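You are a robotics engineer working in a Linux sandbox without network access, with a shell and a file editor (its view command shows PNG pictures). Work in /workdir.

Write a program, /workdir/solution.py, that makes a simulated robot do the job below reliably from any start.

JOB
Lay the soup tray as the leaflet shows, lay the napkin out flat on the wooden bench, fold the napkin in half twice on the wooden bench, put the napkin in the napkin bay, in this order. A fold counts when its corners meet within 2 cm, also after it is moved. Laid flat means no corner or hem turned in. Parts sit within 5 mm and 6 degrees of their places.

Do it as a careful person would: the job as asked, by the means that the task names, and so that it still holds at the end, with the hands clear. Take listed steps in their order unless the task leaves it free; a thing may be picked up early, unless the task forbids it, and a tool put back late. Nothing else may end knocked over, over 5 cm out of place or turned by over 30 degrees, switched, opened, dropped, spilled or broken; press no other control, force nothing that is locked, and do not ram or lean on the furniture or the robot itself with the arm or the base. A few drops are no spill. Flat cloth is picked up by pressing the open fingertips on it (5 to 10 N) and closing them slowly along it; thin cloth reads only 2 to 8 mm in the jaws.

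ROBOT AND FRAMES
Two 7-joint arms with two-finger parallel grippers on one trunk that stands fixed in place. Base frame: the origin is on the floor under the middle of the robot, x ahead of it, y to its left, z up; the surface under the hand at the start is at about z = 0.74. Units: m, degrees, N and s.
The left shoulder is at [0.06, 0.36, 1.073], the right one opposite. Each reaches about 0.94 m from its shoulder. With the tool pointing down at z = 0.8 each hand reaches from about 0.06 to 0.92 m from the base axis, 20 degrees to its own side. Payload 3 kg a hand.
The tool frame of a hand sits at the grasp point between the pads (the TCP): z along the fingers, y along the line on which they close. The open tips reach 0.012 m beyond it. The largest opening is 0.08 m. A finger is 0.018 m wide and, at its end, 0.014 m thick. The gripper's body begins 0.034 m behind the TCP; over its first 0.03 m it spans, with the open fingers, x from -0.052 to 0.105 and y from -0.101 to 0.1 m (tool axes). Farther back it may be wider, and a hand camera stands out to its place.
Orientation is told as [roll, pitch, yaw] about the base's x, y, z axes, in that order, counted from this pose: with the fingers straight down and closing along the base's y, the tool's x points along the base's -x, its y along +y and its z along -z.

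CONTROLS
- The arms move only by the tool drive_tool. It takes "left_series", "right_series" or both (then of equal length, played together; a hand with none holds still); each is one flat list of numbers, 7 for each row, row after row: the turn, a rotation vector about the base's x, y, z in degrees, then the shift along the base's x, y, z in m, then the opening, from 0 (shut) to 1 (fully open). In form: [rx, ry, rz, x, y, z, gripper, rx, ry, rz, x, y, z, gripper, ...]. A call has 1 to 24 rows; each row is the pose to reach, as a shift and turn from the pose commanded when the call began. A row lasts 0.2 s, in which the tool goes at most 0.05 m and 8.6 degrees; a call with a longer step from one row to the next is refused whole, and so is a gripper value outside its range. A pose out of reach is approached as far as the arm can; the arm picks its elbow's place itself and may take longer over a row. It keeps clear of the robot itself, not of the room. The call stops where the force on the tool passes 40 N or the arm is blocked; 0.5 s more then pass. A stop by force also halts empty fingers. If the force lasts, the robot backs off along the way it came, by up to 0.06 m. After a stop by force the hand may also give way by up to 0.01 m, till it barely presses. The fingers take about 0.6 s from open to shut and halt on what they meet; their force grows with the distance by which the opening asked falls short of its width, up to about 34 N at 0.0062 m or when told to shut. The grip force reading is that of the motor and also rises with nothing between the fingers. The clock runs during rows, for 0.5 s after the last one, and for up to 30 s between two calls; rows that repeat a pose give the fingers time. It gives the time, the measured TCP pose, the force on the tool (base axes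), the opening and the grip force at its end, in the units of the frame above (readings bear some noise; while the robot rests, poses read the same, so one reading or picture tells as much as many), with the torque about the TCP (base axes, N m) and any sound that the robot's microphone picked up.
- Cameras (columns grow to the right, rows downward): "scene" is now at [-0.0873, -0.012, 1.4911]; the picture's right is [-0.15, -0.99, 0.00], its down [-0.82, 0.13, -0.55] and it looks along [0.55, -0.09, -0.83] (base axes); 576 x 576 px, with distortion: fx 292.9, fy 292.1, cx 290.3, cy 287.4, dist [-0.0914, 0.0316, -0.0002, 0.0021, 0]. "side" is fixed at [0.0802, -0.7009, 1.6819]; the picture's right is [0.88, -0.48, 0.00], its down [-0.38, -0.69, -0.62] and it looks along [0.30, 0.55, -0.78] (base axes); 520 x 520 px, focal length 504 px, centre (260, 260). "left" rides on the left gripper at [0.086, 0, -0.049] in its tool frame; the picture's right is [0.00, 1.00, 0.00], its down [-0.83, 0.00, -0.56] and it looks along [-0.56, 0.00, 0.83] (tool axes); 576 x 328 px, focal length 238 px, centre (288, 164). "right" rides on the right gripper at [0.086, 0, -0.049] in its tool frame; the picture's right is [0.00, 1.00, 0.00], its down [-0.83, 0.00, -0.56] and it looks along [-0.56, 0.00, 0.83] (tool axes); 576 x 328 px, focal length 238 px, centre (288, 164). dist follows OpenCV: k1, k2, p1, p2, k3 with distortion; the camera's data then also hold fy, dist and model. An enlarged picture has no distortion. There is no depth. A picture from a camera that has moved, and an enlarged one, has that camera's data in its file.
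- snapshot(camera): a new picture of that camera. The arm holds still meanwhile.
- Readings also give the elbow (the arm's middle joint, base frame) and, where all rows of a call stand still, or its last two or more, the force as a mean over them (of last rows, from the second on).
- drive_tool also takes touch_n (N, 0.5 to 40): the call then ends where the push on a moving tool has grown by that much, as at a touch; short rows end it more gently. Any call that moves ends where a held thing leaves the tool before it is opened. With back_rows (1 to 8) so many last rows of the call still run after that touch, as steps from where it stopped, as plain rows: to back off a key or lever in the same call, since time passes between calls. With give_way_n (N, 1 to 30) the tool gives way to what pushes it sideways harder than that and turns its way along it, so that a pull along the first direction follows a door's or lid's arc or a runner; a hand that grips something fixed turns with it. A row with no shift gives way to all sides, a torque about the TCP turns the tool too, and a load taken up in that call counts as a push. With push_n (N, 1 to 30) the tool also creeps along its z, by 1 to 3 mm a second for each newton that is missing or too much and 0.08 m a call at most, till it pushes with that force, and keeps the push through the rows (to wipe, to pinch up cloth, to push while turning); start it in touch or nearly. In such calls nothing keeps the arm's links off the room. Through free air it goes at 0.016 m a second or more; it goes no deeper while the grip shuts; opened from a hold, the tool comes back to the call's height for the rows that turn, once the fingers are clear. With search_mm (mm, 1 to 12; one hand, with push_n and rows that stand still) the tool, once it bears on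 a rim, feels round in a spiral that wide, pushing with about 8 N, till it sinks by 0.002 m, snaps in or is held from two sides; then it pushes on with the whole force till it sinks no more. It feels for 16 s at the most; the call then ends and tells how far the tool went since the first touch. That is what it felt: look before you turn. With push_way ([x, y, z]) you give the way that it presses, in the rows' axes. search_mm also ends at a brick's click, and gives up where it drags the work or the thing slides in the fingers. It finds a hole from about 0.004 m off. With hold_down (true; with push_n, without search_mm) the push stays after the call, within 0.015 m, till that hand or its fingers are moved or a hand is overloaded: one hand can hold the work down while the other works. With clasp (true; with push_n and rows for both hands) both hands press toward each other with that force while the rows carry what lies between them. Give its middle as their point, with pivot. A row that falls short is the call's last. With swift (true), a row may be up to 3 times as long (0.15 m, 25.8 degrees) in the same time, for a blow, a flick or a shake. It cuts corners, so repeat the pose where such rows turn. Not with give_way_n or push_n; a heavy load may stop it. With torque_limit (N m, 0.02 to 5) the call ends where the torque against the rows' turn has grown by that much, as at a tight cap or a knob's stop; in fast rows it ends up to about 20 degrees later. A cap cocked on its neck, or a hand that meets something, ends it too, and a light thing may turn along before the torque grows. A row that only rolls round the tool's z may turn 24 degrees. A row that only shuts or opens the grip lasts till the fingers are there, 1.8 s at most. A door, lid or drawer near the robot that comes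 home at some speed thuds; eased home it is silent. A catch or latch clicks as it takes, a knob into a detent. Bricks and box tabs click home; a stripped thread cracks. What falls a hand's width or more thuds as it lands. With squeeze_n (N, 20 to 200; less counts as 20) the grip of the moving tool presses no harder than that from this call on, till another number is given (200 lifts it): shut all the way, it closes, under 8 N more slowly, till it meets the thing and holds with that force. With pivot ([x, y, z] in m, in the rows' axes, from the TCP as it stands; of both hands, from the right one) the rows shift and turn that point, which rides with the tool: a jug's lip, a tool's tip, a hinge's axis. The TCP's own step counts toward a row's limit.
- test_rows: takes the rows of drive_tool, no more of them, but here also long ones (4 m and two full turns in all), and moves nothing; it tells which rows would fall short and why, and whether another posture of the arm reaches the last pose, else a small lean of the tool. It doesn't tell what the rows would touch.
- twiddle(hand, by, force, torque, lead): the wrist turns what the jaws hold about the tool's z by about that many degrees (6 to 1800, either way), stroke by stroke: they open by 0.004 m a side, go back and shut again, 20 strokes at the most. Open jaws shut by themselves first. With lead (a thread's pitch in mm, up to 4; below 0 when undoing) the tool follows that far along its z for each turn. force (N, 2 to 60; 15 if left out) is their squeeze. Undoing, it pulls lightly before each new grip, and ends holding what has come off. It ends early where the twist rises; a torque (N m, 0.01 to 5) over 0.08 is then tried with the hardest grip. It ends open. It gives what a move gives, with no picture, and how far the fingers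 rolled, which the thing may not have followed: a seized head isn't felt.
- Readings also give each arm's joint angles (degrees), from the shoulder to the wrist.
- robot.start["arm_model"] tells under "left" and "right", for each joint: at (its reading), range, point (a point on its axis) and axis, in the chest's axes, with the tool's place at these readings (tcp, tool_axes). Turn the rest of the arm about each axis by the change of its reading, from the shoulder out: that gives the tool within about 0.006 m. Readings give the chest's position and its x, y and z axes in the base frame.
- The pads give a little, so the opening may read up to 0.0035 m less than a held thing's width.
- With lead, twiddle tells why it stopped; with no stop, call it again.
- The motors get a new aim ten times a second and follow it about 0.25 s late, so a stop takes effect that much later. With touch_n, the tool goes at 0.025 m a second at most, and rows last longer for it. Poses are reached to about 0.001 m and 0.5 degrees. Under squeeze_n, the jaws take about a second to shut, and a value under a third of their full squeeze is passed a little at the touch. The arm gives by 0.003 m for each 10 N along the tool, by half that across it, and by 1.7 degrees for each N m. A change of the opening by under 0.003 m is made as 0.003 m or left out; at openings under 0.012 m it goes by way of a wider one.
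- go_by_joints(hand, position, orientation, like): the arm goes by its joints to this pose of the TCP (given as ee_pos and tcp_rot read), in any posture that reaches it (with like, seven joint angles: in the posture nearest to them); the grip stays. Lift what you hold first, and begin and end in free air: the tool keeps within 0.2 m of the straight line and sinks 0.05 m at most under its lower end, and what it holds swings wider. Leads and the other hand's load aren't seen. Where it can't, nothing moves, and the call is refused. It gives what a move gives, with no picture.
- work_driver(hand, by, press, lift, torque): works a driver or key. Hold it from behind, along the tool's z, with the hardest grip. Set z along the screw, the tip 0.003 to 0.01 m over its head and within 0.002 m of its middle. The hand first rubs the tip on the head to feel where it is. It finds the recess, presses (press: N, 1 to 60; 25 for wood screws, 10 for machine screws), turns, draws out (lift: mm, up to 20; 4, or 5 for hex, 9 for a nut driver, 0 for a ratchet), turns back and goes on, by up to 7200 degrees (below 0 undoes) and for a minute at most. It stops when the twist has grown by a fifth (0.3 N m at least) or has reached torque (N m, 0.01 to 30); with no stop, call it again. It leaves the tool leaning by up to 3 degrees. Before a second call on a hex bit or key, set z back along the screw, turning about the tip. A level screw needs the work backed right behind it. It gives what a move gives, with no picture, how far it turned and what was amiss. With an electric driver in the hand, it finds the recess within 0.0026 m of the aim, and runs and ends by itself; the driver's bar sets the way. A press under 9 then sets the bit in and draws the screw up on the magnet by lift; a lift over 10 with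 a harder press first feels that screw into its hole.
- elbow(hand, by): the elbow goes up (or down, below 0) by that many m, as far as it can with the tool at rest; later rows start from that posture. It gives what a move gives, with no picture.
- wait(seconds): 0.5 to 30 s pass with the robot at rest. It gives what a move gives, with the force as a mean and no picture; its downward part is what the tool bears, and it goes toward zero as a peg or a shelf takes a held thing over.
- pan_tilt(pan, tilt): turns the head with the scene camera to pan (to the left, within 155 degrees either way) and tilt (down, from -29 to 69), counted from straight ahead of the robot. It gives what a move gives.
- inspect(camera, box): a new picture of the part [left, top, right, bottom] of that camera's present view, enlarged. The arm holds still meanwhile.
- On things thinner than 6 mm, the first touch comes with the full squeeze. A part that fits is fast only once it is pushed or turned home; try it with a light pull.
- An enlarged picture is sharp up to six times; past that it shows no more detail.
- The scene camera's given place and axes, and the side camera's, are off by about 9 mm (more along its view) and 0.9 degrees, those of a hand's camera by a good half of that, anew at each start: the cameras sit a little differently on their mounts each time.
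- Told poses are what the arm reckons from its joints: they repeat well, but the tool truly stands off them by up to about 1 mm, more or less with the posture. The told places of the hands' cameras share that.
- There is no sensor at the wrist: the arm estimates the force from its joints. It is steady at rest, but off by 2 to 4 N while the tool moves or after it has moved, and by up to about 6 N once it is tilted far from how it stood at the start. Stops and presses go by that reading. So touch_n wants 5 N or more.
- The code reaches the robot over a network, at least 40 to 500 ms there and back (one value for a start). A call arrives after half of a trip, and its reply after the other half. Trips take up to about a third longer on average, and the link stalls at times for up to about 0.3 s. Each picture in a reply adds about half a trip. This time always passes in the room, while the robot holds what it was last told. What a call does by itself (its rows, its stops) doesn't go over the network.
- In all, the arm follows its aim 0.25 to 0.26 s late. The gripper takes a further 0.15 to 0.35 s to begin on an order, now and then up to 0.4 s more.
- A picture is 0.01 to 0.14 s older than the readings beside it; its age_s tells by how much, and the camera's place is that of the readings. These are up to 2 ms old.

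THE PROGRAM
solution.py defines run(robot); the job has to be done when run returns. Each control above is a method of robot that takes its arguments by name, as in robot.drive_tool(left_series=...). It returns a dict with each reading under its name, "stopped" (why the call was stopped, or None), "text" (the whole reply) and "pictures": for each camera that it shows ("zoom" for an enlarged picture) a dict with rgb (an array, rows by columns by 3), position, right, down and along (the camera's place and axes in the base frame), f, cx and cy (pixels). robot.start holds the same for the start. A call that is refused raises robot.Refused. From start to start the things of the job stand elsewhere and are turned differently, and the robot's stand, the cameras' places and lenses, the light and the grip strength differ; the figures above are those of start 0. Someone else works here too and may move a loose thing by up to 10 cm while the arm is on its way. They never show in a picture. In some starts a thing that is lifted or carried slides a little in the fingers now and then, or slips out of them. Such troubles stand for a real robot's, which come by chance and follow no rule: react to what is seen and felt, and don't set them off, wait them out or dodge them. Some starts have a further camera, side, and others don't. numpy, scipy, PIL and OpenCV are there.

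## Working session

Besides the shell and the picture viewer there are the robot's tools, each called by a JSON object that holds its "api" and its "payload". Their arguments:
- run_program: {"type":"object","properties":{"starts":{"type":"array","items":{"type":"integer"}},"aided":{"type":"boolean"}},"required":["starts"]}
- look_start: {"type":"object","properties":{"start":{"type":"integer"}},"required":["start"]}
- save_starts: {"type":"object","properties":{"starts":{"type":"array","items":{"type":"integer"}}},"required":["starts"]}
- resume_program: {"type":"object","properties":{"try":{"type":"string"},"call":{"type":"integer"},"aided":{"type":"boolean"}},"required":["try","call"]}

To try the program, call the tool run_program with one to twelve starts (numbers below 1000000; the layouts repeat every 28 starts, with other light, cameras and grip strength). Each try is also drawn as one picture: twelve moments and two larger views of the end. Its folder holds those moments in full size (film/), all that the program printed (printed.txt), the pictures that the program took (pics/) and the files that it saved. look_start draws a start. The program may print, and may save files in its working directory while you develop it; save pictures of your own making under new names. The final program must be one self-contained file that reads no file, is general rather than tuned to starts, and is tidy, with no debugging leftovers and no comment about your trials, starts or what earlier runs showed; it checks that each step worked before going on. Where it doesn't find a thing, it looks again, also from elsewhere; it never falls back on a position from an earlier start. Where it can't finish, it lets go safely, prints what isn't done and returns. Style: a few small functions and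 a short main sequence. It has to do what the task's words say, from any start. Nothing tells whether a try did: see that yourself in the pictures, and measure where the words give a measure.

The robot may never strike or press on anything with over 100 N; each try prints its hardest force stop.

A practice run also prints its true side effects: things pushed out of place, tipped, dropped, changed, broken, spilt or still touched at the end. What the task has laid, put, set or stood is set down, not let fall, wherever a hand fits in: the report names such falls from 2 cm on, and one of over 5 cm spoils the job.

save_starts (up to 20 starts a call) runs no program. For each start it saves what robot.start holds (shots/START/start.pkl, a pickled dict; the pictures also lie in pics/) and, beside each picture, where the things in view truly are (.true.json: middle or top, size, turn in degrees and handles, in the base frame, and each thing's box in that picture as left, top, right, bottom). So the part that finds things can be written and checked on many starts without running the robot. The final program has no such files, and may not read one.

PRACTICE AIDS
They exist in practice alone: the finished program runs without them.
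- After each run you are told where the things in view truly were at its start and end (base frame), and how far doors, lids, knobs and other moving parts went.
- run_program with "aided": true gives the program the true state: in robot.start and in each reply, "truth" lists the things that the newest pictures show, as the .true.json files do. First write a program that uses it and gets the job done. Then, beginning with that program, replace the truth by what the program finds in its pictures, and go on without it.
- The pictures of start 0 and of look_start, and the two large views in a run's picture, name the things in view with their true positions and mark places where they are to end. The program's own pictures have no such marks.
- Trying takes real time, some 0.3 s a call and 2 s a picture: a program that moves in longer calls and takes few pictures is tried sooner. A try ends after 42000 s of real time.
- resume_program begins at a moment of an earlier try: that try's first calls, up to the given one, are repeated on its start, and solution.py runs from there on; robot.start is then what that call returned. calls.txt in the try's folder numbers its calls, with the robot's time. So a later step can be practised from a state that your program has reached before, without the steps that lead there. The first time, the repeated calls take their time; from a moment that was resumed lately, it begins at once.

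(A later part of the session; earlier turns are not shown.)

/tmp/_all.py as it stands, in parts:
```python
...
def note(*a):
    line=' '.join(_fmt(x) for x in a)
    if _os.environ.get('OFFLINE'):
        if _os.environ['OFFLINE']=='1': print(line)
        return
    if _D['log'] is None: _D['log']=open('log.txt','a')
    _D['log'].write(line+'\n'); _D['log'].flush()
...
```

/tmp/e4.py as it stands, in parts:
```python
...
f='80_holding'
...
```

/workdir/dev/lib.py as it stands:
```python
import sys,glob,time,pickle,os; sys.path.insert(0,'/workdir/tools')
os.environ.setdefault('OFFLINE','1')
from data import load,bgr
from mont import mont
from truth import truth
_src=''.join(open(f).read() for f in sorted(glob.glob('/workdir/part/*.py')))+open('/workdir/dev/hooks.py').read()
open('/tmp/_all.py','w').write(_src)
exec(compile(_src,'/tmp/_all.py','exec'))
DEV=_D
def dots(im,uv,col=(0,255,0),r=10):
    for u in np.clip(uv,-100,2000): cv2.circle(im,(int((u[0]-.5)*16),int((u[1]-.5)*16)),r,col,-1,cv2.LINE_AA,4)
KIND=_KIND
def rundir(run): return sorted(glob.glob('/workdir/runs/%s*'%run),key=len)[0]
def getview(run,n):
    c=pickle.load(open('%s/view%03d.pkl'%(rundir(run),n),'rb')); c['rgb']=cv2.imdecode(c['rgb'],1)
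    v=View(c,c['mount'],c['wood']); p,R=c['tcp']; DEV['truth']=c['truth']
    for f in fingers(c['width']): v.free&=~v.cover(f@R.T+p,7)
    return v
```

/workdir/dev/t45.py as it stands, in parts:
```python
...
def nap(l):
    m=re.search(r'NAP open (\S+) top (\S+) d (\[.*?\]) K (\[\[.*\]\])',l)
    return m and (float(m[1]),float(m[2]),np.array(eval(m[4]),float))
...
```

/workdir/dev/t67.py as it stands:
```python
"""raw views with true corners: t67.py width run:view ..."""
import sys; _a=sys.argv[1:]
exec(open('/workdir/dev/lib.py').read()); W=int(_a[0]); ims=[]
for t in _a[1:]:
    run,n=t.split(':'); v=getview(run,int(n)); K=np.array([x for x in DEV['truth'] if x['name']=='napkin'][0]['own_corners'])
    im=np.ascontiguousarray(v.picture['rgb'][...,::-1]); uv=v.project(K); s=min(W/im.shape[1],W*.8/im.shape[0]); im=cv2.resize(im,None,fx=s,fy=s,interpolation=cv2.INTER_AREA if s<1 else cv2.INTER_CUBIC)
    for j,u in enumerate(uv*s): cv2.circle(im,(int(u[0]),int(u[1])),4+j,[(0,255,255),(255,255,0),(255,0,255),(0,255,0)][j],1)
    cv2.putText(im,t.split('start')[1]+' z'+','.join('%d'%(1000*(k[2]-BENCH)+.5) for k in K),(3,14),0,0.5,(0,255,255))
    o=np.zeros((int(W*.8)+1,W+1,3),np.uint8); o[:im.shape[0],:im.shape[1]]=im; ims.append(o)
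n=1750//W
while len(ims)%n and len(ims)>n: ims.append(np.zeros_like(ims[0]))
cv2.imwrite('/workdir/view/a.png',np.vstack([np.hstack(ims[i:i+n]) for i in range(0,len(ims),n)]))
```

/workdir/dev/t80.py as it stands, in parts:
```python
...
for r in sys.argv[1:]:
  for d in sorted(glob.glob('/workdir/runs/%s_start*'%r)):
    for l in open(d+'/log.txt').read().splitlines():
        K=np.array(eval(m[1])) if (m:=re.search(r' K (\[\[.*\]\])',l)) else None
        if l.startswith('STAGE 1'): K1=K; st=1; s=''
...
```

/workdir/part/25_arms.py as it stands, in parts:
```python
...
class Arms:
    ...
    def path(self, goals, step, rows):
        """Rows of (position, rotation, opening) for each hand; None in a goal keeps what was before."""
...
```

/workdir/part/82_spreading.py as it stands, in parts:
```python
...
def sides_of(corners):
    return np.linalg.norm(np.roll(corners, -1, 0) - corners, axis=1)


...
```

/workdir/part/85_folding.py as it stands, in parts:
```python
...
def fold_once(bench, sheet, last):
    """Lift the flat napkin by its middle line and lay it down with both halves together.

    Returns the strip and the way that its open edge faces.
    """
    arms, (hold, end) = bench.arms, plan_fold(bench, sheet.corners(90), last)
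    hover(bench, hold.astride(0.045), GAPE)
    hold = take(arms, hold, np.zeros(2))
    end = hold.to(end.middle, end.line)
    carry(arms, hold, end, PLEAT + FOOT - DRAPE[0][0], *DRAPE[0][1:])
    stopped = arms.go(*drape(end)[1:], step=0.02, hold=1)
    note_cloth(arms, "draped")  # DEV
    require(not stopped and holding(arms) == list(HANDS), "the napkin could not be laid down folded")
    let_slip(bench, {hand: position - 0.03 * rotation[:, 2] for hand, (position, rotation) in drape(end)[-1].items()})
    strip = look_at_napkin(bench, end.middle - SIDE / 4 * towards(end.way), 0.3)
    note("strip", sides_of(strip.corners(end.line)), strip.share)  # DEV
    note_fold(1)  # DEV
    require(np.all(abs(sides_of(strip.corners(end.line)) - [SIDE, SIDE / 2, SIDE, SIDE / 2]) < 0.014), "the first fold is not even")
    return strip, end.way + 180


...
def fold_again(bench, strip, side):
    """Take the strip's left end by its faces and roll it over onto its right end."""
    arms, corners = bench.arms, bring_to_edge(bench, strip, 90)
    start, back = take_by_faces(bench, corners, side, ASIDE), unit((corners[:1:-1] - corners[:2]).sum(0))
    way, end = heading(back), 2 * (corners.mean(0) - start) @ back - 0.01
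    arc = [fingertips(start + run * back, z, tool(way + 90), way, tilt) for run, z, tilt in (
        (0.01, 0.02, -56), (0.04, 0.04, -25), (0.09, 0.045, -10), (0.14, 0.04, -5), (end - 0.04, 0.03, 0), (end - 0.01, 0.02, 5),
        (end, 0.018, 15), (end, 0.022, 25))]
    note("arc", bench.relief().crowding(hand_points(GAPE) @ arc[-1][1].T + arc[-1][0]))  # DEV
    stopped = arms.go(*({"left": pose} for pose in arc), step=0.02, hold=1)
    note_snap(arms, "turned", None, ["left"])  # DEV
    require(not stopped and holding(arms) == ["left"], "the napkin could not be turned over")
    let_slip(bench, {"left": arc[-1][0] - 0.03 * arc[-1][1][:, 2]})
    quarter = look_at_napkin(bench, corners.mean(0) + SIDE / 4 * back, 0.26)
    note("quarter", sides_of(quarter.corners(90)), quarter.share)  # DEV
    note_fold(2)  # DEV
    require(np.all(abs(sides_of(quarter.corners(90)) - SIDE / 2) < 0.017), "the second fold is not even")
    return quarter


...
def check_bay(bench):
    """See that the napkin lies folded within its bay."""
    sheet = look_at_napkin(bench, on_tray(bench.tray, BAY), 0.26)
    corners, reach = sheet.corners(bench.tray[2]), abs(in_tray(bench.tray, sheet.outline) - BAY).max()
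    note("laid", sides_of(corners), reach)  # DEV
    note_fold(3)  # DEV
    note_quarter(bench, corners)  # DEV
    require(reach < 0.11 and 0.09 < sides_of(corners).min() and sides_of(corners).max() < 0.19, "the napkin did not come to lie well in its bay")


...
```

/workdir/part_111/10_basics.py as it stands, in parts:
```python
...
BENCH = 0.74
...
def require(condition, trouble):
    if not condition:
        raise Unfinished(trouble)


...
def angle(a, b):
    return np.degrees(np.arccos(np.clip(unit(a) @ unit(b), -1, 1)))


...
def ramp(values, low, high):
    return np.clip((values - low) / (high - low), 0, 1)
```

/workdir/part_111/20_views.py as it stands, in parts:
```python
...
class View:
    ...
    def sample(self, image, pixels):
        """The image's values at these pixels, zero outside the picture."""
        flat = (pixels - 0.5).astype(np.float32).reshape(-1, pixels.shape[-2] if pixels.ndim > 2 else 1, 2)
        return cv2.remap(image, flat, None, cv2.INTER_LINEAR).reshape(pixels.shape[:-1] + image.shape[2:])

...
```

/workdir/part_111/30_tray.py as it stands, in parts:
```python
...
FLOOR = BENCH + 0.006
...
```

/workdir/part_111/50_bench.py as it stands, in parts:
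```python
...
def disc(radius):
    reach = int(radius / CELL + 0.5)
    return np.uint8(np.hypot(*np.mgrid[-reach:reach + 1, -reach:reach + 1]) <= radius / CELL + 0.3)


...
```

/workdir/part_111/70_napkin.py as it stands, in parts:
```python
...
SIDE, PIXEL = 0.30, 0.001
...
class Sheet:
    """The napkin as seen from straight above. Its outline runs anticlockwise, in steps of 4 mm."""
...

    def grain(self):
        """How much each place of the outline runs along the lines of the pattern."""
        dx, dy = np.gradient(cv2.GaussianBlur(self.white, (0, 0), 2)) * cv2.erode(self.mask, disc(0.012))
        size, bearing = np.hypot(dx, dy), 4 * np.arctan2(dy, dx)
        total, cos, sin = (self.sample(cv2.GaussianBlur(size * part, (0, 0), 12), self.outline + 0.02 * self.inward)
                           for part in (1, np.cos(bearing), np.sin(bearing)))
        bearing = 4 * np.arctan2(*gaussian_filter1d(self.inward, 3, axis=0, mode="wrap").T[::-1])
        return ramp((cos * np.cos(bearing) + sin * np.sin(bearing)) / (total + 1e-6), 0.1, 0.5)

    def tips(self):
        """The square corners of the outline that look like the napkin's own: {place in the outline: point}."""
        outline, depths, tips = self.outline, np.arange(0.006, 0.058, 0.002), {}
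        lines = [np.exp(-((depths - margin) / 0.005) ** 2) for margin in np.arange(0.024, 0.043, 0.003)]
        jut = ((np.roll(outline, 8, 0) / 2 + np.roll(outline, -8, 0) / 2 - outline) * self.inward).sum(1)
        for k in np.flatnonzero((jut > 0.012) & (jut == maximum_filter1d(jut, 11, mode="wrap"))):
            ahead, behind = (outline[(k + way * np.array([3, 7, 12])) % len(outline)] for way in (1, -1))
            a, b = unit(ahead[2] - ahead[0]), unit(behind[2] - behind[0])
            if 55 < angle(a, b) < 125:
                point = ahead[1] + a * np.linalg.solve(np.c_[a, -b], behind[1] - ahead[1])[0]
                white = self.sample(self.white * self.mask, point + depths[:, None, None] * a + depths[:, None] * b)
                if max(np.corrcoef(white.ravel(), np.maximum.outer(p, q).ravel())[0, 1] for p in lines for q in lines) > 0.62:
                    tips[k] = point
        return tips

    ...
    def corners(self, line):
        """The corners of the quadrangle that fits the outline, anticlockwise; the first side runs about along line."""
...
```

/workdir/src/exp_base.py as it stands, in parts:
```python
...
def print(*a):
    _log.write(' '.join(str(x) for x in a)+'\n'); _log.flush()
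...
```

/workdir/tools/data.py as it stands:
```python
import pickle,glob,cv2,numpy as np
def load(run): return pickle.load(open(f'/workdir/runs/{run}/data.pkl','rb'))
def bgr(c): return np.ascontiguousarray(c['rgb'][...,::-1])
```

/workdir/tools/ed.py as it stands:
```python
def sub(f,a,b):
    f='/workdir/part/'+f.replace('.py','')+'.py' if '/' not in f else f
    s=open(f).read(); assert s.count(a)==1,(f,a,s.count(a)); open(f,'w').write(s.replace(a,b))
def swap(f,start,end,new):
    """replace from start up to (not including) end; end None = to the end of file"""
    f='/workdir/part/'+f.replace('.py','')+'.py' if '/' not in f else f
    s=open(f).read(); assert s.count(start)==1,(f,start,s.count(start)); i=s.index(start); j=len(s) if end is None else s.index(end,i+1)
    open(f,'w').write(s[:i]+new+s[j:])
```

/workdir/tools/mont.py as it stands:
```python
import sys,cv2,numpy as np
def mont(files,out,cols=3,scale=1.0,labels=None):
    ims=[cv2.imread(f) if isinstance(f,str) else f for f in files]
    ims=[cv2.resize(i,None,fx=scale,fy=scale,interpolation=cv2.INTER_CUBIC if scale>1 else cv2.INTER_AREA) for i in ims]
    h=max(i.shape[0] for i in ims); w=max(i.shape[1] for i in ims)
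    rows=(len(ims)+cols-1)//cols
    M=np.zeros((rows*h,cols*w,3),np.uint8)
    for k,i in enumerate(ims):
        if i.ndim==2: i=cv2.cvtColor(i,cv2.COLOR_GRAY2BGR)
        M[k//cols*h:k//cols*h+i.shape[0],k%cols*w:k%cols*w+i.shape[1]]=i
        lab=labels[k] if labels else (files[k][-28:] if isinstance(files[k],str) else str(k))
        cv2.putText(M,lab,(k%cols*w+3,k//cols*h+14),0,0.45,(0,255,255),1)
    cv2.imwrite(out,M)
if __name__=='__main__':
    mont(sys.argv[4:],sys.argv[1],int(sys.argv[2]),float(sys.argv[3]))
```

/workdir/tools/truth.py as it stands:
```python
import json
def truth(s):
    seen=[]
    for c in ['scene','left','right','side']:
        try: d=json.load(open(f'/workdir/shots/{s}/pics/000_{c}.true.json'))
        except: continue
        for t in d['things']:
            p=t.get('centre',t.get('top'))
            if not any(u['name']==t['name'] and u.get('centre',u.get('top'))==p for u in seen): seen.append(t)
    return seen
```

```bash
cd /workdir && python dev/t67.py 520 112_start78:35 112_start77:77 112_start70:54 112_start63:93 112_start74:138 112_start82:126 2>&1 | tail -3
```

```text
(no output)
```

View /workdir/view/a.png

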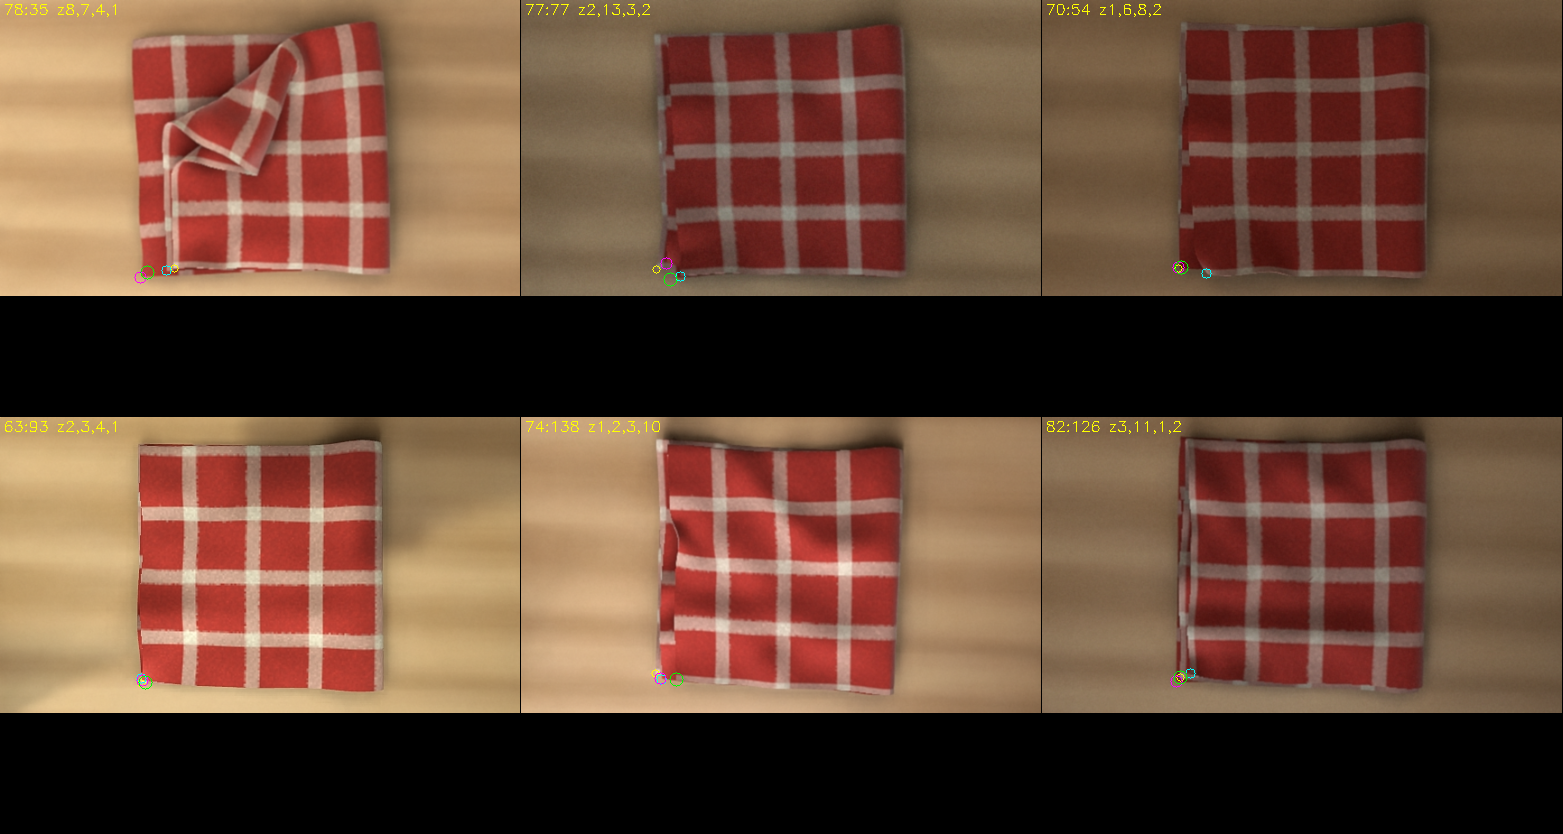

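```bash
cd /workdir && sed -n 1,30p dev/t67.py | cut -c1-200; sed -n 1,30p dev/lib.py | cut -c1-160; grep -n -B6 "^STAGE [123]" runs/112_start78/log.txt | cut -c1-110 | grep -v " go "
```

```text
"""raw views with true corners: t67.py width run:view ..."""
import sys; _a=sys.argv[1:]
exec(open('/workdir/dev/lib.py').read()); W=int(_a[0]); ims=[]
for t in _a[1:]:
    run,n=t.split(':'); v=getview(run,int(n)); K=np.array([x for x in DEV['truth'] if x['name']=='napkin'][0]['own_corners'])
    im=np.ascontiguousarray(v.picture['rgb'][...,::-1]); uv=v.project(K); s=min(W/im.shape[1],W*.8/im.shape[0]); im=cv2.resize(im,None,fx=s,fy=s,interpolation=cv2.INTER_AREA if s<1 else cv2.INTER_CUBI
    for j,u in enumerate(uv*s): cv2.circle(im,(int(u[0]),int(u[1])),4+j,[(0,255,255),(255,255,0),(255,0,255),(0,255,0)][j],1)
    cv2.putText(im,t.split('start')[1]+' z'+','.join('%d'%(1000*(k[2]-BENCH)+.5) for k in K),(3,14),0,0.5,(0,255,255))
    o=np.zeros((int(W*.8)+1,W+1,3),np.uint8); o[:im.shape[0],:im.shape[1]]=im; ims.append(o)
n=1750//W
while len(ims)%n and len(ims)>n: ims.append(np.zeros_like(ims[0]))
cv2.imwrite('/workdir/view/a.png',np.vstack([np.hstack(ims[i:i+n]) for i in range(0,len(ims),n)]))
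import sys,glob,time,pickle,os; sys.path.insert(0,'/workdir/tools')
os.environ.setdefault('OFFLINE','1')
from data import load,bgr
from mont import mont
from truth import truth
_src=''.join(open(f).read() for f in sorted(glob.glob('/workdir/part/*.py')))+open('/workdir/dev/hooks.py').read()
open('/tmp/_all.py','w').write(_src)
exec(compile(_src,'/tmp/_all.py','exec'))
DEV=_D
def dots(im,uv,col=(0,255,0),r=10):
    for u in np.clip(uv,-100,2000): cv2.circle(im,(int((u[0]-.5)*16),int((u[1]-.5)*16)),r,col,-1,cv2.LINE_AA,4)
KIND=_KIND
def rundir(run): return sorted(glob.glob('/workdir/runs/%s*'%run),key=len)[0]
def getview(run,n):
    c=pickle.load(open('%s/view%03d.pkl'%(rundir(run),n),'rb')); c['rgb']=cv2.imdecode(c['rgb'],1)
    v=View(c,c['mount'],c['wood']); p,R=c['tcp']; DEV['truth']=c['truth']
    for f in fingers(c['width']): v.free&=~v.cover(f@R.T+p,7)
    return v
314-  view 30 left [1.6 31.9 0.9 88 0.7 90 1.8]
315- sheet v30 share 0.516 whole 1 [0.5622 0.334] NAP open 0.52 top 0.752 d [6, 300, 5, 303, 305, 298] K [[638
316-  view 31 left [1.6 31.9 0.9 88 0.7 90 1.8]
317-  zoom 31
318-strip [0.3025 0.1495 0.3076 0.1522] 0.5161
319:STAGE 1 t=578 NAP open 0.52 top 0.752 d [6, 300, 5, 303, 305, 298] K [[638, 485, 744], [641, 480, 743], [6
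--
348-  view 34 left [23.2 38.8 -31.9 90.5 14.8 89.1 -13.3]
349- sheet v34 share 0.273 whole 1 [0.5598 0.3685] NAP open 0.27 top 0.774 d [5, 19, 5, 22, 24, 16] K [[635, 3
350-  view 35 left [23.2 38.8 -31.9 90.5 14.8 89.1 -13.3]
351-  zoom 35
352-quarter [0.1617 0.1544 0.1593 0.1471] 0.2731
353:STAGE 2 t=627 NAP open 0.27 top 0.774 d [5, 19, 5, 22, 24, 16] K [[635, 313, 748], [637, 308, 747], [642, 
--
389-  view 39 left [40.5 47.6 -7.6 70.4 32.4 78.3 53.3]
390- sheet v39 share 0.223 whole 1 [0.5443 -0.1656] NAP open 0.21 top 0.782 d [7, 19, 5, 21, 26, 14] K [[629, 
391-  view 40 left [40.5 47.6 -7.6 70.4 32.4 78.3 53.3]
392-  zoom 40
393-laid [0.1179 0.1678 0.1351 0.1501] 0.09754
394:STAGE 3 t=696 NAP open 0.21 top 0.782 d [7, 19, 5, 21, 26, 14] K [[629, -161, 753], [633, -167, 751], [647
```

```bash
cd /workdir && cat > dev/t81.py <<'E'
"""plaid regularity at stages 1..3"""
import sys,re; _a=sys.argv[1:]
exec(open('/workdir/dev/lib.py').read())
def skew(s,sig=10,er=0.012):
    dx,dy=np.gradient(cv2.GaussianBlur(s.white,(0,0),2))*cv2.erode(s.mask,disc(er))
    size,bearing=np.hypot(dx,dy),4*np.arctan2(dy,dx)
    w=size**2
    main=np.angle((w*np.exp(1j*bearing)).sum())
    off=cv2.GaussianBlur(np.float32(w*(1-np.cos(bearing-main))/2),(0,0),sig)
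    return off.max()/w[s.mask>0].mean(), 1-abs((w*np.exp(1j*bearing)).sum())/w.sum()
out={1:[],2:[],3:[]}
for r in _a:
  for d in sorted(glob.glob('/workdir/runs/%s_start*'%r)):
    if not os.path.exists(d+'/log.txt'): continue
    for l in open(d+'/log.txt').read().splitlines():
        if m:=re.match(r' sheet v(\d+) share (\S+) whole \d \[(\S+) (\S+)\]',l): n,mid=int(m[1]),np.array([float(m[3]),float(m[4])])
        if m:=re.match(r'STAGE ([123])',l):
            st=int(m[1]); K=np.array(eval(re.search(r' K (\[\[.*\]\])',l)[1])); Dm=np.linalg.norm(K[:,None]-K,axis=2)
            g=Dm.max() if st>1 else np.sort(Dm,1)[:,1].max()
            try: v=getview(os.path.basename(d),n)
            except Exception: continue
            s=Sheet(v,mid,FLOOR if st==3 else BENCH+.001)
            out[st].append((*skew(s),g,os.path.basename(d).replace('_start','_')+':%d'%n,float(re.search(r'top (\S+)',l)[1])))
for st in out:
    print('S',st,len(out[st]),'median',np.median([o[0] for o in out[st]]).round(2))
    print('  '+' '.join('%.2f/%.2f(g%d %s)'%o[:4] if i<16 else '%.2f(%d)'%(o[0],o[2]) for i,o in enumerate(sorted(out[st],reverse=True))))
E
python dev/t81.py 097 101 103 112
```

```text
S 1 34 median 0.26
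  0.29/0.25(g17 101_40:34) 0.29/0.24(g6 101_44:54) 0.28/0.25(g2 112_80:34) 0.27/0.23(g5 101_35:25) 0.27/0.25(g47 103_49:24) 0.26/0.23(g6 103_49:65) 0.26/0.24(g8 112_74:66) 0.26/0.23(g6 112_63:88) 0.26/0.23(g15 103_33:28) 0.26/0.25(g19 103_48:42) 0.26/0.24(g3 103_25:65) 0.26/0.22(g6 112_70:49) 0.26/0.21(g9 103_40:28) 0.26/0.25(g9 101_32:45) 0.26/0.24(g3 112_82:121) 0.26/0.24(g15 112_74:133) 0.26(7) 0.25(8) 0.25(5) 0.25(9) 0.25(8) 0.25(5) 0.25(6) 0.25(7) 0.25(29) 0.25(9) 0.25(4) 0.25(3) 0.25(47) 0.25(10) 0.25(8) 0.24(6) 0.24(4) 0.24(5)
S 2 32 median 0.26
  1.09/0.62(g167 103_35:62) 0.89/0.46(g24 112_78:34) 0.68/0.31(g57 103_41:43) 0.63/0.38(g14 112_61:62) 0.42/0.27(g27 101_46:36) 0.29/0.22(g14 112_74:70) 0.28/0.26(g13 103_44:77) 0.27/0.23(g48 103_49:28) 0.27/0.22(g19 112_70:53) 0.27/0.26(g12 112_80:38) 0.27/0.24(g18 112_74:137) 0.26/0.22(g11 103_46:73) 0.26/0.25(g21 112_77:76) 0.26/0.21(g46 101_32:49) 0.26/0.21(g9 101_35:29) 0.26/0.24(g9 112_77:33) 0.26(34) 0.26(33) 0.26(7) 0.26(26) 0.26(21) 0.26(10) 0.26(17) 0.26(11) 0.25(12) 0.25(12) 0.25(10) 0.25(17) 0.25(8) 0.25(4) 0.25(4) 0.25(9)
S 3 29 median 0.27
  0.59/0.39(g38 103_41:48) 0.54/0.32(g22 112_77:81) 0.43/0.31(g22 103_48:51) 0.36/0.31(g26 112_78:39) 0.30/0.29(g8 103_33:78) 0.29/0.29(g11 112_77:38) 0.29/0.23(g10 101_43:67) 0.29/0.25(g15 103_44:82) 0.28/0.27(g22 103_49:33) 0.28/0.24(g15 101_40:43) 0.28/0.26(g18 112_74:142) 0.28/0.24(g6 103_25:74) 0.27/0.26(g7 103_49:74) 0.27/0.27(g9 112_61:67) 0.27/0.25(g10 112_70:58) 0.27/0.26(g11 103_33:37) 0.27(6) 0.27(12) 0.27(9) 0.27(40) 0.27(38) 0.26(29) 0.26(9) 0.26(38) 0.26(8) 0.26(16) 0.25(8) 0.25(11) 0.24(11)
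```

```bash
cd /workdir && ls runs/111_start56; cat > dev/t82.py <<'E'
"""every examine: ears, slack, flaws, truth"""
import sys,re,glob,numpy as np
for r in sys.argv[1:]:
  for d in sorted(glob.glob('/workdir/runs/%s_start*'%r)):
    L=[l for l in open(d+'/log.txt').read().splitlines() if not l.startswith(('  go','  view'))]
    for i,l in enumerate(L):
        if l.startswith('slack'):
            K=np.array(eval(re.search(r' K (\[\[.*\]\])',L[i-1])[1])); Dm=np.linalg.norm(K[:,None]-K,axis=2)
            s=[Dm[k,k-1] for k in range(4)]
            f=re.findall(r'-?[\d.]+(?:e-?\d+)?',L[i+1]) if L[i+1].startswith('flat?') else None
            fl=''
            if f:
                f=list(map(float,f)); fl=[(1.02-f[0])/.04,(.3-min(f[1:5]))/.013,max(f[5:9])/.013,f[10]/.55,f[11]/.0062,(1-f[9])/.1]; fl='fl%.1f#%d'%(max(fl),np.argmax(fl))
            print(d.split('start')[1],'slack %4.1f'%(1000*float(l.split()[1])),'len',l.split()[-1][:4],fl or 'reach','true side %d diag %d z%d'%(min(s),min(Dm[0,2],Dm[1,3]),K[:,2].max()-740),'ACC' if any(x.startswith('STAGE 0') for x in L[i:i+3]) else '')
E
python dev/t82.py 112 | paste - - | cut -c1-150; python dev/t56.py 112 2>&1 | tail -22 | cut -c1-170
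```

```text
calls.txt
film
film.png
pics
printed.txt
solution.py
61 slack  3.7 len 0 fl0.5#2 true side 299 diag 426 z5 ACC	61 slack  1.7 len 0 fl0.6#2 true side 300 diag 426 z3 ACC
63 slack  6.9 len 0 fl0.7#1 true side 293 diag 419 z6 	63 slack  2.6 len 0 fl1.8#3 true side 299 diag 425 z2 
63 slack 27.7 len 0 fl1.8#1 true side 274 diag 410 z5 	63 slack  4.6 len 0 fl1.8#3 true side 299 diag 423 z6 
63 slack  4.5 len 0 fl0.5#2 true side 296 diag 424 z6 ACC	65 slack 24.6 len 0 fl2.4#1 true side 277 diag 414 z6 
65 slack  8.2 len 0 fl0.9#3 true side 294 diag 422 z12 	65 slack 11.3 len 0 fl1.8#3 true side 292 diag 417 z5 
65 slack 13.7 len 0 fl0.8#1 true side 287 diag 420 z5 	65 slack  3.0 len 0.05 fl0.5#2 true side 299 diag 427 z9 ACC
67 slack  5.5 len 0 fl0.6#4 true side 300 diag 422 z7 ACC	67 slack 19.3 len 0 reach true side 288 diag 412 z17 
67 slack 19.5 len 0 fl0.9#0 true side 290 diag 412 z15 	70 slack  0.6 len 0 fl0.5#4 true side 302 diag 426 z1 ACC
74 slack 12.3 len 0 fl0.5#2 true side 291 diag 416 z8 	74 slack  4.8 len 0 fl0.5#4 true side 297 diag 425 z6 ACC
74 slack 10.5 len 0 fl0.8#2 true side 293 diag 416 z6 	74 slack 20.0 len 0 fl1.1#1 true side 284 diag 419 z8 
74 slack  3.8 len 0 fl0.5#4 true side 298 diag 424 z6 ACC	77 slack  4.8 len 0 fl0.8#3 true side 295 diag 422 z1 ACC
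77 slack  8.2 len 0 fl0.6#4 true side 297 diag 419 z8 	77 slack  5.6 len 0 fl0.8#3 true side 294 diag 421 z9 ACC
78 slack  5.9 len 0 fl0.6#4 true side 299 diag 422 z8 ACC	80 slack  3.3 len 0 fl0.6#4 true side 298 diag 426 z3 ACC
80 slack 20.7 len 0 fl3.1#5 true side 285 diag 417 z7 	82 slack  9.2 len 0 fl0.5#2 true side 293 diag 418 z7 
82 slack 11.5 len 0.02 fl0.6#2 true side 288 diag 417 z7 	82 slack  6.5 len 0.05 fl0.8#3 true side 295 diag 421 z7 ACC
58 K3:g8,z1 U !under K3:g11,z1 U !under OVER
61 K1:g8,z10 U+ K1:g10,z6 U+ K1:g14,z4 K1:g12,z8 U+ K1:g15,z6 U !under OVER | S0@722 S1=7 S2=14 S3=9 | S0@1229 S1=6 S2=10 S3=12
63 K1:g11,z1 U !under | | | | | S0@846 S1=6 S2=4 S3=9
65 K3:g12,z1 U !under K3:g13,z1 U !under OVER K1:g12,z11 U+ K1:g3,z4 K3:g7,z11 U+ K3:g3,z6 | K0:g4,z12 | | | K3:g3,z9 | S0@1301 S1=10
67 K3:g9,z21 U+ K3:g16,z21 U+ K3:g2,z7 | S0@305 S1=9 S2=9 S3=11 K1:g3,z17 K1:g2,z15 |
69 K1:g23,z2 K3:g4,z13 K1:g22,z2 OVER K1:g15,z16 U+ K1:g12,z10 U+ K1:g11,z11 K1:g10,z12 U+ K1:g10,z13 U+ K1:g10,z13 OVER K1:g12,z1 U !under K1:g12,z1 U !under OVER K1:g13
70 K1:g12,z1 U !under K3:g12,z0 U+ K3:g11,z1 U+ K3:g12,z1 | S0@860 S1=6 S2=20 S3=11
74 K3:g13,z1 U !under K3:g13,z1 U !under OVER K2:g2,z8 K3:g10,z7 U+ K3:g5,z5 | | S0@683 S1=8 S2=15 S3=13 K2:g2,z8 K3:g32,z1 K3:g11,z9 U+ K3:g4,z3 | K2:g3,z8 | | S0@1324 S
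77 | S0@318 S1=8 S2=9 S3=11 K1:g4,z8 | K1:g3,z9 | S0@830 S1=11 S2=21 S3=22
78 K3:g10,z17 U+ K3:g4,z8 | S0@515 S1=6 S2=24 S3=26
80 | S0@708 S1=3 S2=13 S3=8 K3:g10,z1 U !under K1:g15,z16 U+ K1:g2,z4 |
82 K1:g10,z13 U+ K1:g8,z9 U+ K1:g9,z10 K1:g9,z11 U+ K1:g9,z9 U+ K1:g9,z9 OVER K1:g12,z1 U !under K1:g12,z1 U+ K1:g13,z0 U+ K1:g14,z0 OVER K1:g6,z7 | K0:g6,z1 K1:g6,z7 | |
```

```bash
cd /workdir && grep -B1 "^slack" runs/112_start63/log.txt | grep sheet | cut -c1-30; grep -B1 "^slack" runs/112_start65/log.txt | grep sheet | cut -c1-30; V=$(grep -B1 "^slack" runs/112_start63/log.txt | grep -o "sheet v[0-9]*" | cut -c8- | sed -n '2p;4p'); W=$(grep -B1 "^slack" runs/112_start65/log.txt | grep -o "sheet v[0-9]*" | cut -c8- | sed -n '3p'); python dev/t67.py 576 $(for v in $V; do echo 112_start63:$v; done) 112_start65:$W
```

```text
 sheet v39 share 1.007 whole 1
 sheet v51 share 0.999 whole 1
 sheet v63 share 0.982 whole 1
 sheet v75 share 0.992 whole 1
 sheet v87 share 1.013 whole 1
 sheet v60 share 0.961 whole 1
 sheet v72 share 1.011 whole 1
 sheet v87 share 0.978 whole 1
 sheet v99 share 1.004 whole 1
 sheet v114 share 1.026 whole 
```

View /workdir/view/a.png

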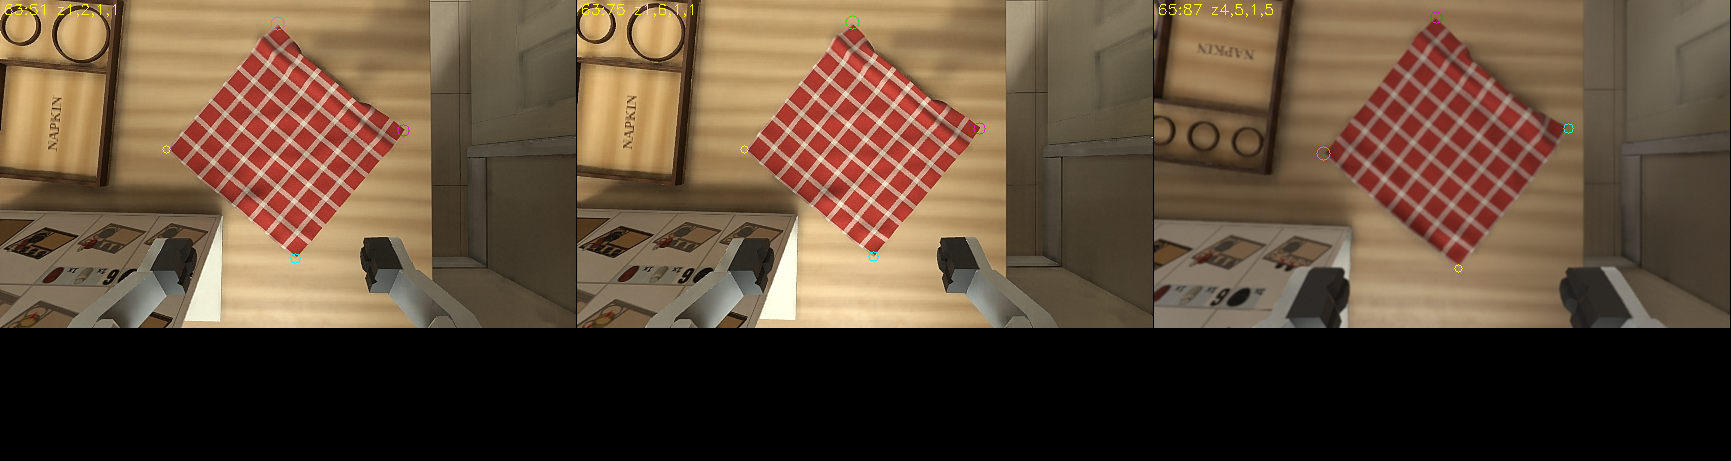

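```bash
cd /workdir && python - <<'E'
import sys; sys.path.insert(0,'/workdir/tools')
from ed import *
swap('70_napkin','    def grain(self):','    def tips(self):','''    def pattern(self):
        """At each place, the strength of the pattern's lines, and their bearing times four."""
        dx, dy = np.gradient(cv2.GaussianBlur(self.white, (0, 0), 2)) * cv2.erode(self.mask, disc(0.012))
        return np.hypot(dx, dy), 4 * np.arctan2(dy, dx)

    def grain(self):
        """How much each place of the outline runs along the lines of the pattern."""
        size, bearing = self.pattern()
        total, cos, sin = (self.sample(cv2.GaussianBlur(size * part, (0, 0), 12), self.outline + 0.02 * self.inward)
                           for part in (1, np.cos(bearing), np.sin(bearing)))
        bearing = 4 * np.arctan2(*gaussian_filter1d(self.inward, 3, axis=0, mode="wrap").T[::-1])
        return ramp((cos * np.cos(bearing) + sin * np.sin(bearing)) / (total + 1e-6), 0.1, 0.5)

    def is_smooth(self):
        """Whether the pattern runs the same way all over, as it does not where a flap is turned back."""
        size, bearing = self.pattern()
        main = np.angle((size ** 2 * np.exp(1j * bearing)).sum())
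        askew = cv2.GaussianBlur(np.float32(size ** 2 * (1 - np.cos(bearing - main)) / 2), (0, 0), 10)
        note("askew", askew.max() / (size[self.mask > 0] ** 2).mean())  # DEV
        return askew.max() < 0.34 * (size[self.mask > 0] ** 2).mean()

''')
sub('85_folding','''    require(np.all(abs(sides_of(strip.corners(end.line)) - [SIDE, SIDE / 2, SIDE, SIDE / 2]) < 0.014), "the first fold is not even")''',
'''    is_even = np.all(abs(sides_of(strip.corners(end.line)) - [SIDE, SIDE / 2, SIDE, SIDE / 2]) < 0.014)
    require(is_even and strip.is_smooth(), "the first fold is not even")''')
sub('85_folding','''    require(np.all(abs(sides_of(quarter.corners(90)) - SIDE / 2) < 0.017), "the second fold is not even")''',
'''    require(np.all(abs(sides_of(quarter.corners(90)) - SIDE / 2) < 0.012) and quarter.is_smooth(), "the second fold is not even")''')
sub('85_folding','''    require(reach < 0.11 and 0.09 < sides_of(corners).min() and sides_of(corners).max() < 0.19, "the napkin did not come to lie well in its bay")''',
'''    is_square = 0.09 < sides_of(corners).min() and sides_of(corners).max() < 0.19
    require(reach < 0.11 and is_square and sheet.is_smooth(), "the napkin did not come to lie well in its bay")''')
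sub('85_folding','@ back - 0.01\n','@ back - 0.005\n')
E
cat part/60_laying.py
```

```text
# ---------------------------------------------------------------- laying the tray

# The width of what the pads hold of each piece, and where they may hold it: how high above the foot, how far off the axis.
WIDTHS = {"coaster": 0.058, "stand": 0.007, "bowl": 0.007, "lid": 0.026, "dish": 0.051, "shaker": 0.034, "tumbler": 0.055}
HOLDS = {"coaster": [(0.0135, 0), (0.016, 0)], "stand": [(0.021, 0.0415), (0.021, -0.0415)], "bowl": [(0.053, 0.048), (0.053, -0.048)],
         "lid": [(0.036, 0)], "dish": [(0.028, 0)], "shaker": [(0.030, 0), (0.020, 0)], "tumbler": [(0.055, 0), (0.040, 0)]}
BOWL_WALL_SLOPE = 5
# The leaflet's steps: the piece, the ring that it goes in or over, and the height of its foot above the tray's floor.
LAYING = [("coaster", "coaster", 0), ("stand", "stand", 0), ("bowl", "stand", 0.0045), ("lid", "stand", 0.0605),
          ("dish", "dish 1", 0), ("dish", "dish 2", 0), ("dish", "dish 3", 0), ("shaker", "shaker", 0), ("tumbler", "coaster", 0.010)]


def place_of(bench, step):
    """The piece as it is to stand: over its ring, drawn a little towards what it stands on."""
    kind, ring, height = step
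    middle = on_tray(bench.tray, RINGS[ring])
    below = [p.middle[:2] for p in bench.pieces if p.kind != kind and p.lowest() < FLOOR + height and distance(p.middle, middle) < 0.005]
    return Piece(kind, at(np.mean([middle] + below[-1:], axis=0), FLOOR + height + SHAPES[kind].height / 2))


def is_in_place(piece, place):
    return piece.kind == place.kind and np.linalg.norm(piece.middle - place.middle) < 0.004 and piece.tilt() < 4.5


def grip_pose(piece, hold, lean, spin):
    """The tool's pose with its pads on the piece, turned by spin round its axis and by lean round the closing line."""
    height, offset = hold
    level = piece.axes @ tool(spin)
    rotation = level @ turn([1, 0, 0], np.sign(offset) * BOWL_WALL_SLOPE * (piece.kind == "bowl")) @ turn([0, 1, 0], lean)
    return piece.level(height) + offset * level[:, 1] - 0.005 * rotation[:, 2], rotation


def best_spin(relief, piece, hold, lean, play):
    """The cost, pose and opening of the best way round to hold the piece like this."""
    best = (np.inf, None, None)
    for spin in range(0, 360, 6):
        position, rotation = grip_pose(piece, hold, lean, spin)
        slope, steep = abs(angle(rotation[:, 1], UP) - 90), angle(rotation[:, 2], -UP)
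        if slope < 20 and steep < 52:
            effort = max(strain("right", position + height * UP, rotation) for height in (0, 0.02))
            for gap in play:
                opening = min(WIDTHS[piece.kind] + gap, FULLY_OPEN)
                cost = relief.crowding(hand_points(opening) @ rotation.T + position) + (play[0] - gap) / 0.008
                cost += 2 * effort ** 2 + 20 * (effort > 1) + slope / 8 + (steep / 30) ** 2
                cost += abs(np.subtract(*yaw_and_lean("right", position, rotation)[:2])) / 300
                best = min(best, (cost, (position, rotation), opening), key=lambda option: option[0])
    return best


def plan_move(bench, piece, places, leans):
    """The cheapest way to take the piece to one of these (cost, place): cost, grip, opening, place and last pose."""
    relief, holds, best = bench.relief(without=piece), HOLDS[piece.kind], (40,)
    grips = [(*best_spin(relief, piece, hold, lean, (0.018, 0.010)), hold, lean) for hold in holds for lean in leans]
    for cost, grip, opening, hold, lean in sorted(grips, key=lambda option: option[0]):
        cost += hold[0] != holds[0][0]
        for extra, place in places:
            if cost + extra < best[0]:
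                more, pose, _ = best_spin(relief, place, hold, lean, (0.009,))
                best = min(best, (cost + extra + more, grip, opening, place, pose), key=lambda plan: plan[0])
    return best


def spare_places(bench, piece):
    """Free places, each with its cost, where the piece can be stood up, stood up all but a little, or laid down anew."""
    relief, places = bench.relief(without=piece), []
    for spot in [*bench.vacated, at(on_tray(bench.tray, BAY), FLOOR)]:
        axes = [(0, UP)] + [(tip / 6, turn(at(towards(a), 0), tip) @ UP) for tip in (8, 16) for a in range(0, 360, 45)]
        axes += [(13, turn(UP, a) @ piece.axis) for a in range(0, 360, 45) if distance(piece.middle, spot) > 0.05]
        for cost, axis in axes:
            place = Piece(piece.kind, spot, axis)
            place = Piece(piece.kind, spot + (spot[2] - place.lowest()) * UP, axis)
            if relief.rise(place.skin() + 0.005 * UP)[2] < 0:
                places.append((cost, place))
    return sorted(places, key=lambda option: option[0])


def choose_move(bench, piece, place):
    plan = plan_move(bench, piece, [(0, place)], range(-36, 37, 6) if piece.tilt() > 30 else (0, -12, 12, -24, 24))
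    if plan[0] > 12:
        plan = min(plan, plan_move(bench, piece, spare_places(bench, piece), range(-132, 133, 12)), key=lambda plan: plan[0])
    note("plan", piece.kind, plan[0], plan[1:] and (plan[1][0], yaw_and_lean("right", *plan[1]), plan[2], plan[3].middle, plan[3].tilt(), yaw_and_lean("right", *plan[4])))  # DEV
    if plan[0] > 24:
        raise Unfinished(f"there is no room to take hold of the {piece.kind}")
    return plan[1:]


def close_view(bench, piece, rotation):
    """Look at the piece from close by, with the hand turned as for the grip."""
    yaw = yaw_and_lean("right", piece.middle, rotation)[0]
    span = 0.13 + piece.shape.radius
    poses = [viewpoint(piece.middle, span, yaw, slant) for slant in (25, 15, 35, 5, 45)]
    relief = bench.relief()
    pose = min(poses, key=lambda pose: max(stretch("right", *pose), 0.75) + relief.crowding(hand_points(FULLY_OPEN) @ pose[1].T + pose[0]))
    lift = max(0, relief.rise(hand_points(FULLY_OPEN) @ pose[1].T + pose[0])[-1] + 0.016)
    bench.travel("right", pose[0] + lift * UP, pose[1], FULLY_OPEN)
    return bench.arms.look("right")


def descend(arms, hand, position, rotation, beyond=0.0):
    """Go gently down to this pose, or till something is touched. Returns how far above it the tool stopped."""
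    arms.go({hand: (position - beyond * UP, rotation)}, step=0.002 if beyond else 0.005, touch_n=7)
    return arms.pose(hand)[0][2] - position[2]


def has_hold(arms, kind):
    return abs(arms.width("right") - WIDTHS[kind] + 0.001) < min(0.006, 0.6 * WIDTHS[kind]) and arms.state["right_grip_force"] > 5


def let_go(arms, opening):
    """Open the fingers and draw them up clear of the piece."""
    position, rotation = arms.pose("right")
    arms.go({"right": (position, rotation, opening)}, rows=2, hold=2)
    arms.go({"right": (position + 0.025 * unit(UP - (UP @ rotation[:, 1]) * rotation[:, 1]), rotation)}, step=0.015)


def pick(bench, piece, grip, opening):
    """Take hold of the piece, and tell whether that worked."""
    arms, (position, rotation) = bench.arms, grip
    way_in = unit(UP - (UP @ rotation[:, 1]) * rotation[:, 1])
    depth = (piece.skin() @ way_in).max() - position @ way_in + 0.02
    bench.travel("right", *eased("right", position + (depth + 0.015) * way_in, rotation), opening)
    arms.go({"right": (position + 0.02 * way_in, rotation, opening)}, step=0.02, touch_n=8)
    if not arms.is_at("right", position + 0.02 * way_in, rotation) or descend(arms, "right", position, rotation) > 0.005:
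        let_go(arms, opening)
        return False
    held = piece.within(position + rotation @ ((arms.pose("right")[0] - position) @ rotation * [1, 0, 1]), rotation)
    arms.go({"right": (None, None, WIDTHS[piece.kind] + 0.004)})
    arms.shut(["right"])
    note("gripped", piece.kind, arms.width("right"), arms.state["right_grip_force"])  # DEV
    if not has_hold(arms, piece.kind):
        let_go(arms, opening)
        return False
    bench.pieces.remove(piece)
    bench.held = held
    if piece.kind == "lid" and piece.tilt() < 1 and not bench.is_on_tray(piece.middle):
        bench.vacated.append(piece.level(0))
    return True


def pose_for(held, place, rotation):
    """The tool's pose, turned about like this, that has the held piece in this place."""
    rotation = swing(rotation @ held.axis, place.axis) @ rotation
    return place.middle - rotation @ held.middle, rotation


def put(bench, place, rotation):
    """Carry the held piece to its place, by the tray as seen on arrival, and set it down.

    Returns the piece as it should stand now, or None if it was lost, and whether it went all the way down.
    """
    arms, held, goes_on_tray = bench.arms, bench.held, bench.is_on_tray(place.middle)
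    for _ in range(3):
        position, rotation = pose_for(held, place, rotation)
        bench.travel("right", *eased("right", position + 0.06 * UP, rotation))
        before = bench.tray
        if goes_on_tray and has_hold(arms, held.kind):
            bench.follow_tray("right", bench.look("right"))
            place = moved_with(place, before, bench.tray)
        if not has_hold(arms, held.kind):
            bench.held = None
            return None, False
        if distance(before, bench.tray) < 0.01:
            break
    position, rotation = pose_for(held, place, rotation)
    arms.go({"right": (position + 0.025 * UP, rotation)}, step=0.02, hold=1, touch_n=8)
    short = descend(arms, "right", position, rotation, 0.004) if has_hold(arms, held.kind) else np.inf
    note("set down", held.kind, short, arms.pose("right")[0] - position)  # DEV
    bench.held, lost = None, not has_hold(arms, held.kind)
    let_go(arms, min(WIDTHS[held.kind] + 0.009, FULLY_OPEN))
    if 1 < place.tilt() < 30:
        return Piece(place.kind, at(place.level(0), place.lowest() + place.shape.height / 2)), False
    return place, abs(short) < 0.0025 and place.tilt() < 1 and not lost


def move_piece(bench, piece, place):
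    """One try at taking the piece to its place. Afterwards the bench knows where it is."""
    grip, *_ = choose_move(bench, piece, place)
    piece = bench.refresh(piece, close_view(bench, piece, grip[1]))
    if not piece:
        return
    grip, opening, target, (_, rotation) = choose_move(bench, piece, place)
    if not pick(bench, piece, grip, opening):
        return bench.measure(piece)
    placed, seated = put(bench, target, rotation)
    if not placed:
        return bench.find_pieces((bench.arms.pose("right")[0] + piece.middle) / 2)
    bench.pieces.append(placed)
    seen = seated and bench.seen_again(placed, close_view(bench, placed, rotation))
    if seen and distance(seen.middle, placed.middle) < 0.003:
        bench.pieces[-1] = seen
    else:
        bench.measure(placed)


def lay_piece(bench, step):
    """One step of the leaflet, tried till the piece is seen in its place."""
    def nearest():
        earlier = [place_of(bench, other) for other in LAYING[:LAYING.index(step)] if other[0] == step[0]]
        loose = [p for p in bench.pieces if p.kind == step[0] and all(distance(p.middle, q.middle) > 0.015 for q in earlier)]
        return min(loose, key=lambda piece: distance(piece.middle, place_of(bench, step).middle))

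    for tries in itertools.count():
        if is_in_place(nearest(), place_of(bench, step)):
            return
        if tries == 10:
            raise Unfinished(f"the {step[0]} could not be put in its place")
        bench.check_pieces(bench.view("right", nearest().middle, 0.33, 20, 5), [p for p in bench.pieces if not bench.is_on_tray(p.middle)])
        move_piece(bench, nearest(), place_of(bench, step))


def check_tray(bench):
    """Look over the laid tray, and lay again what no longer stands in its place."""
    view = bench.view("right", bench.tray, 0.36, heading(at(bench.tray, 0) - SHOULDER["right"]), 10)
    bench.follow_tray("right", view)
    for piece in [piece for piece in bench.pieces if piece.kind in ("lid", "dish", "shaker", "tumbler")]:
        seen = bench.seen_again(piece, view)
        if piece in bench.pieces and not (seen and distance(seen.middle, piece.middle) < 0.004):
            bench.measure(piece)
    for step in LAYING:
        lay_piece(bench, step)


def lay_tray(bench):
    for step in LAYING:
        lay_piece(bench, step)
    check_tray(bench)
```

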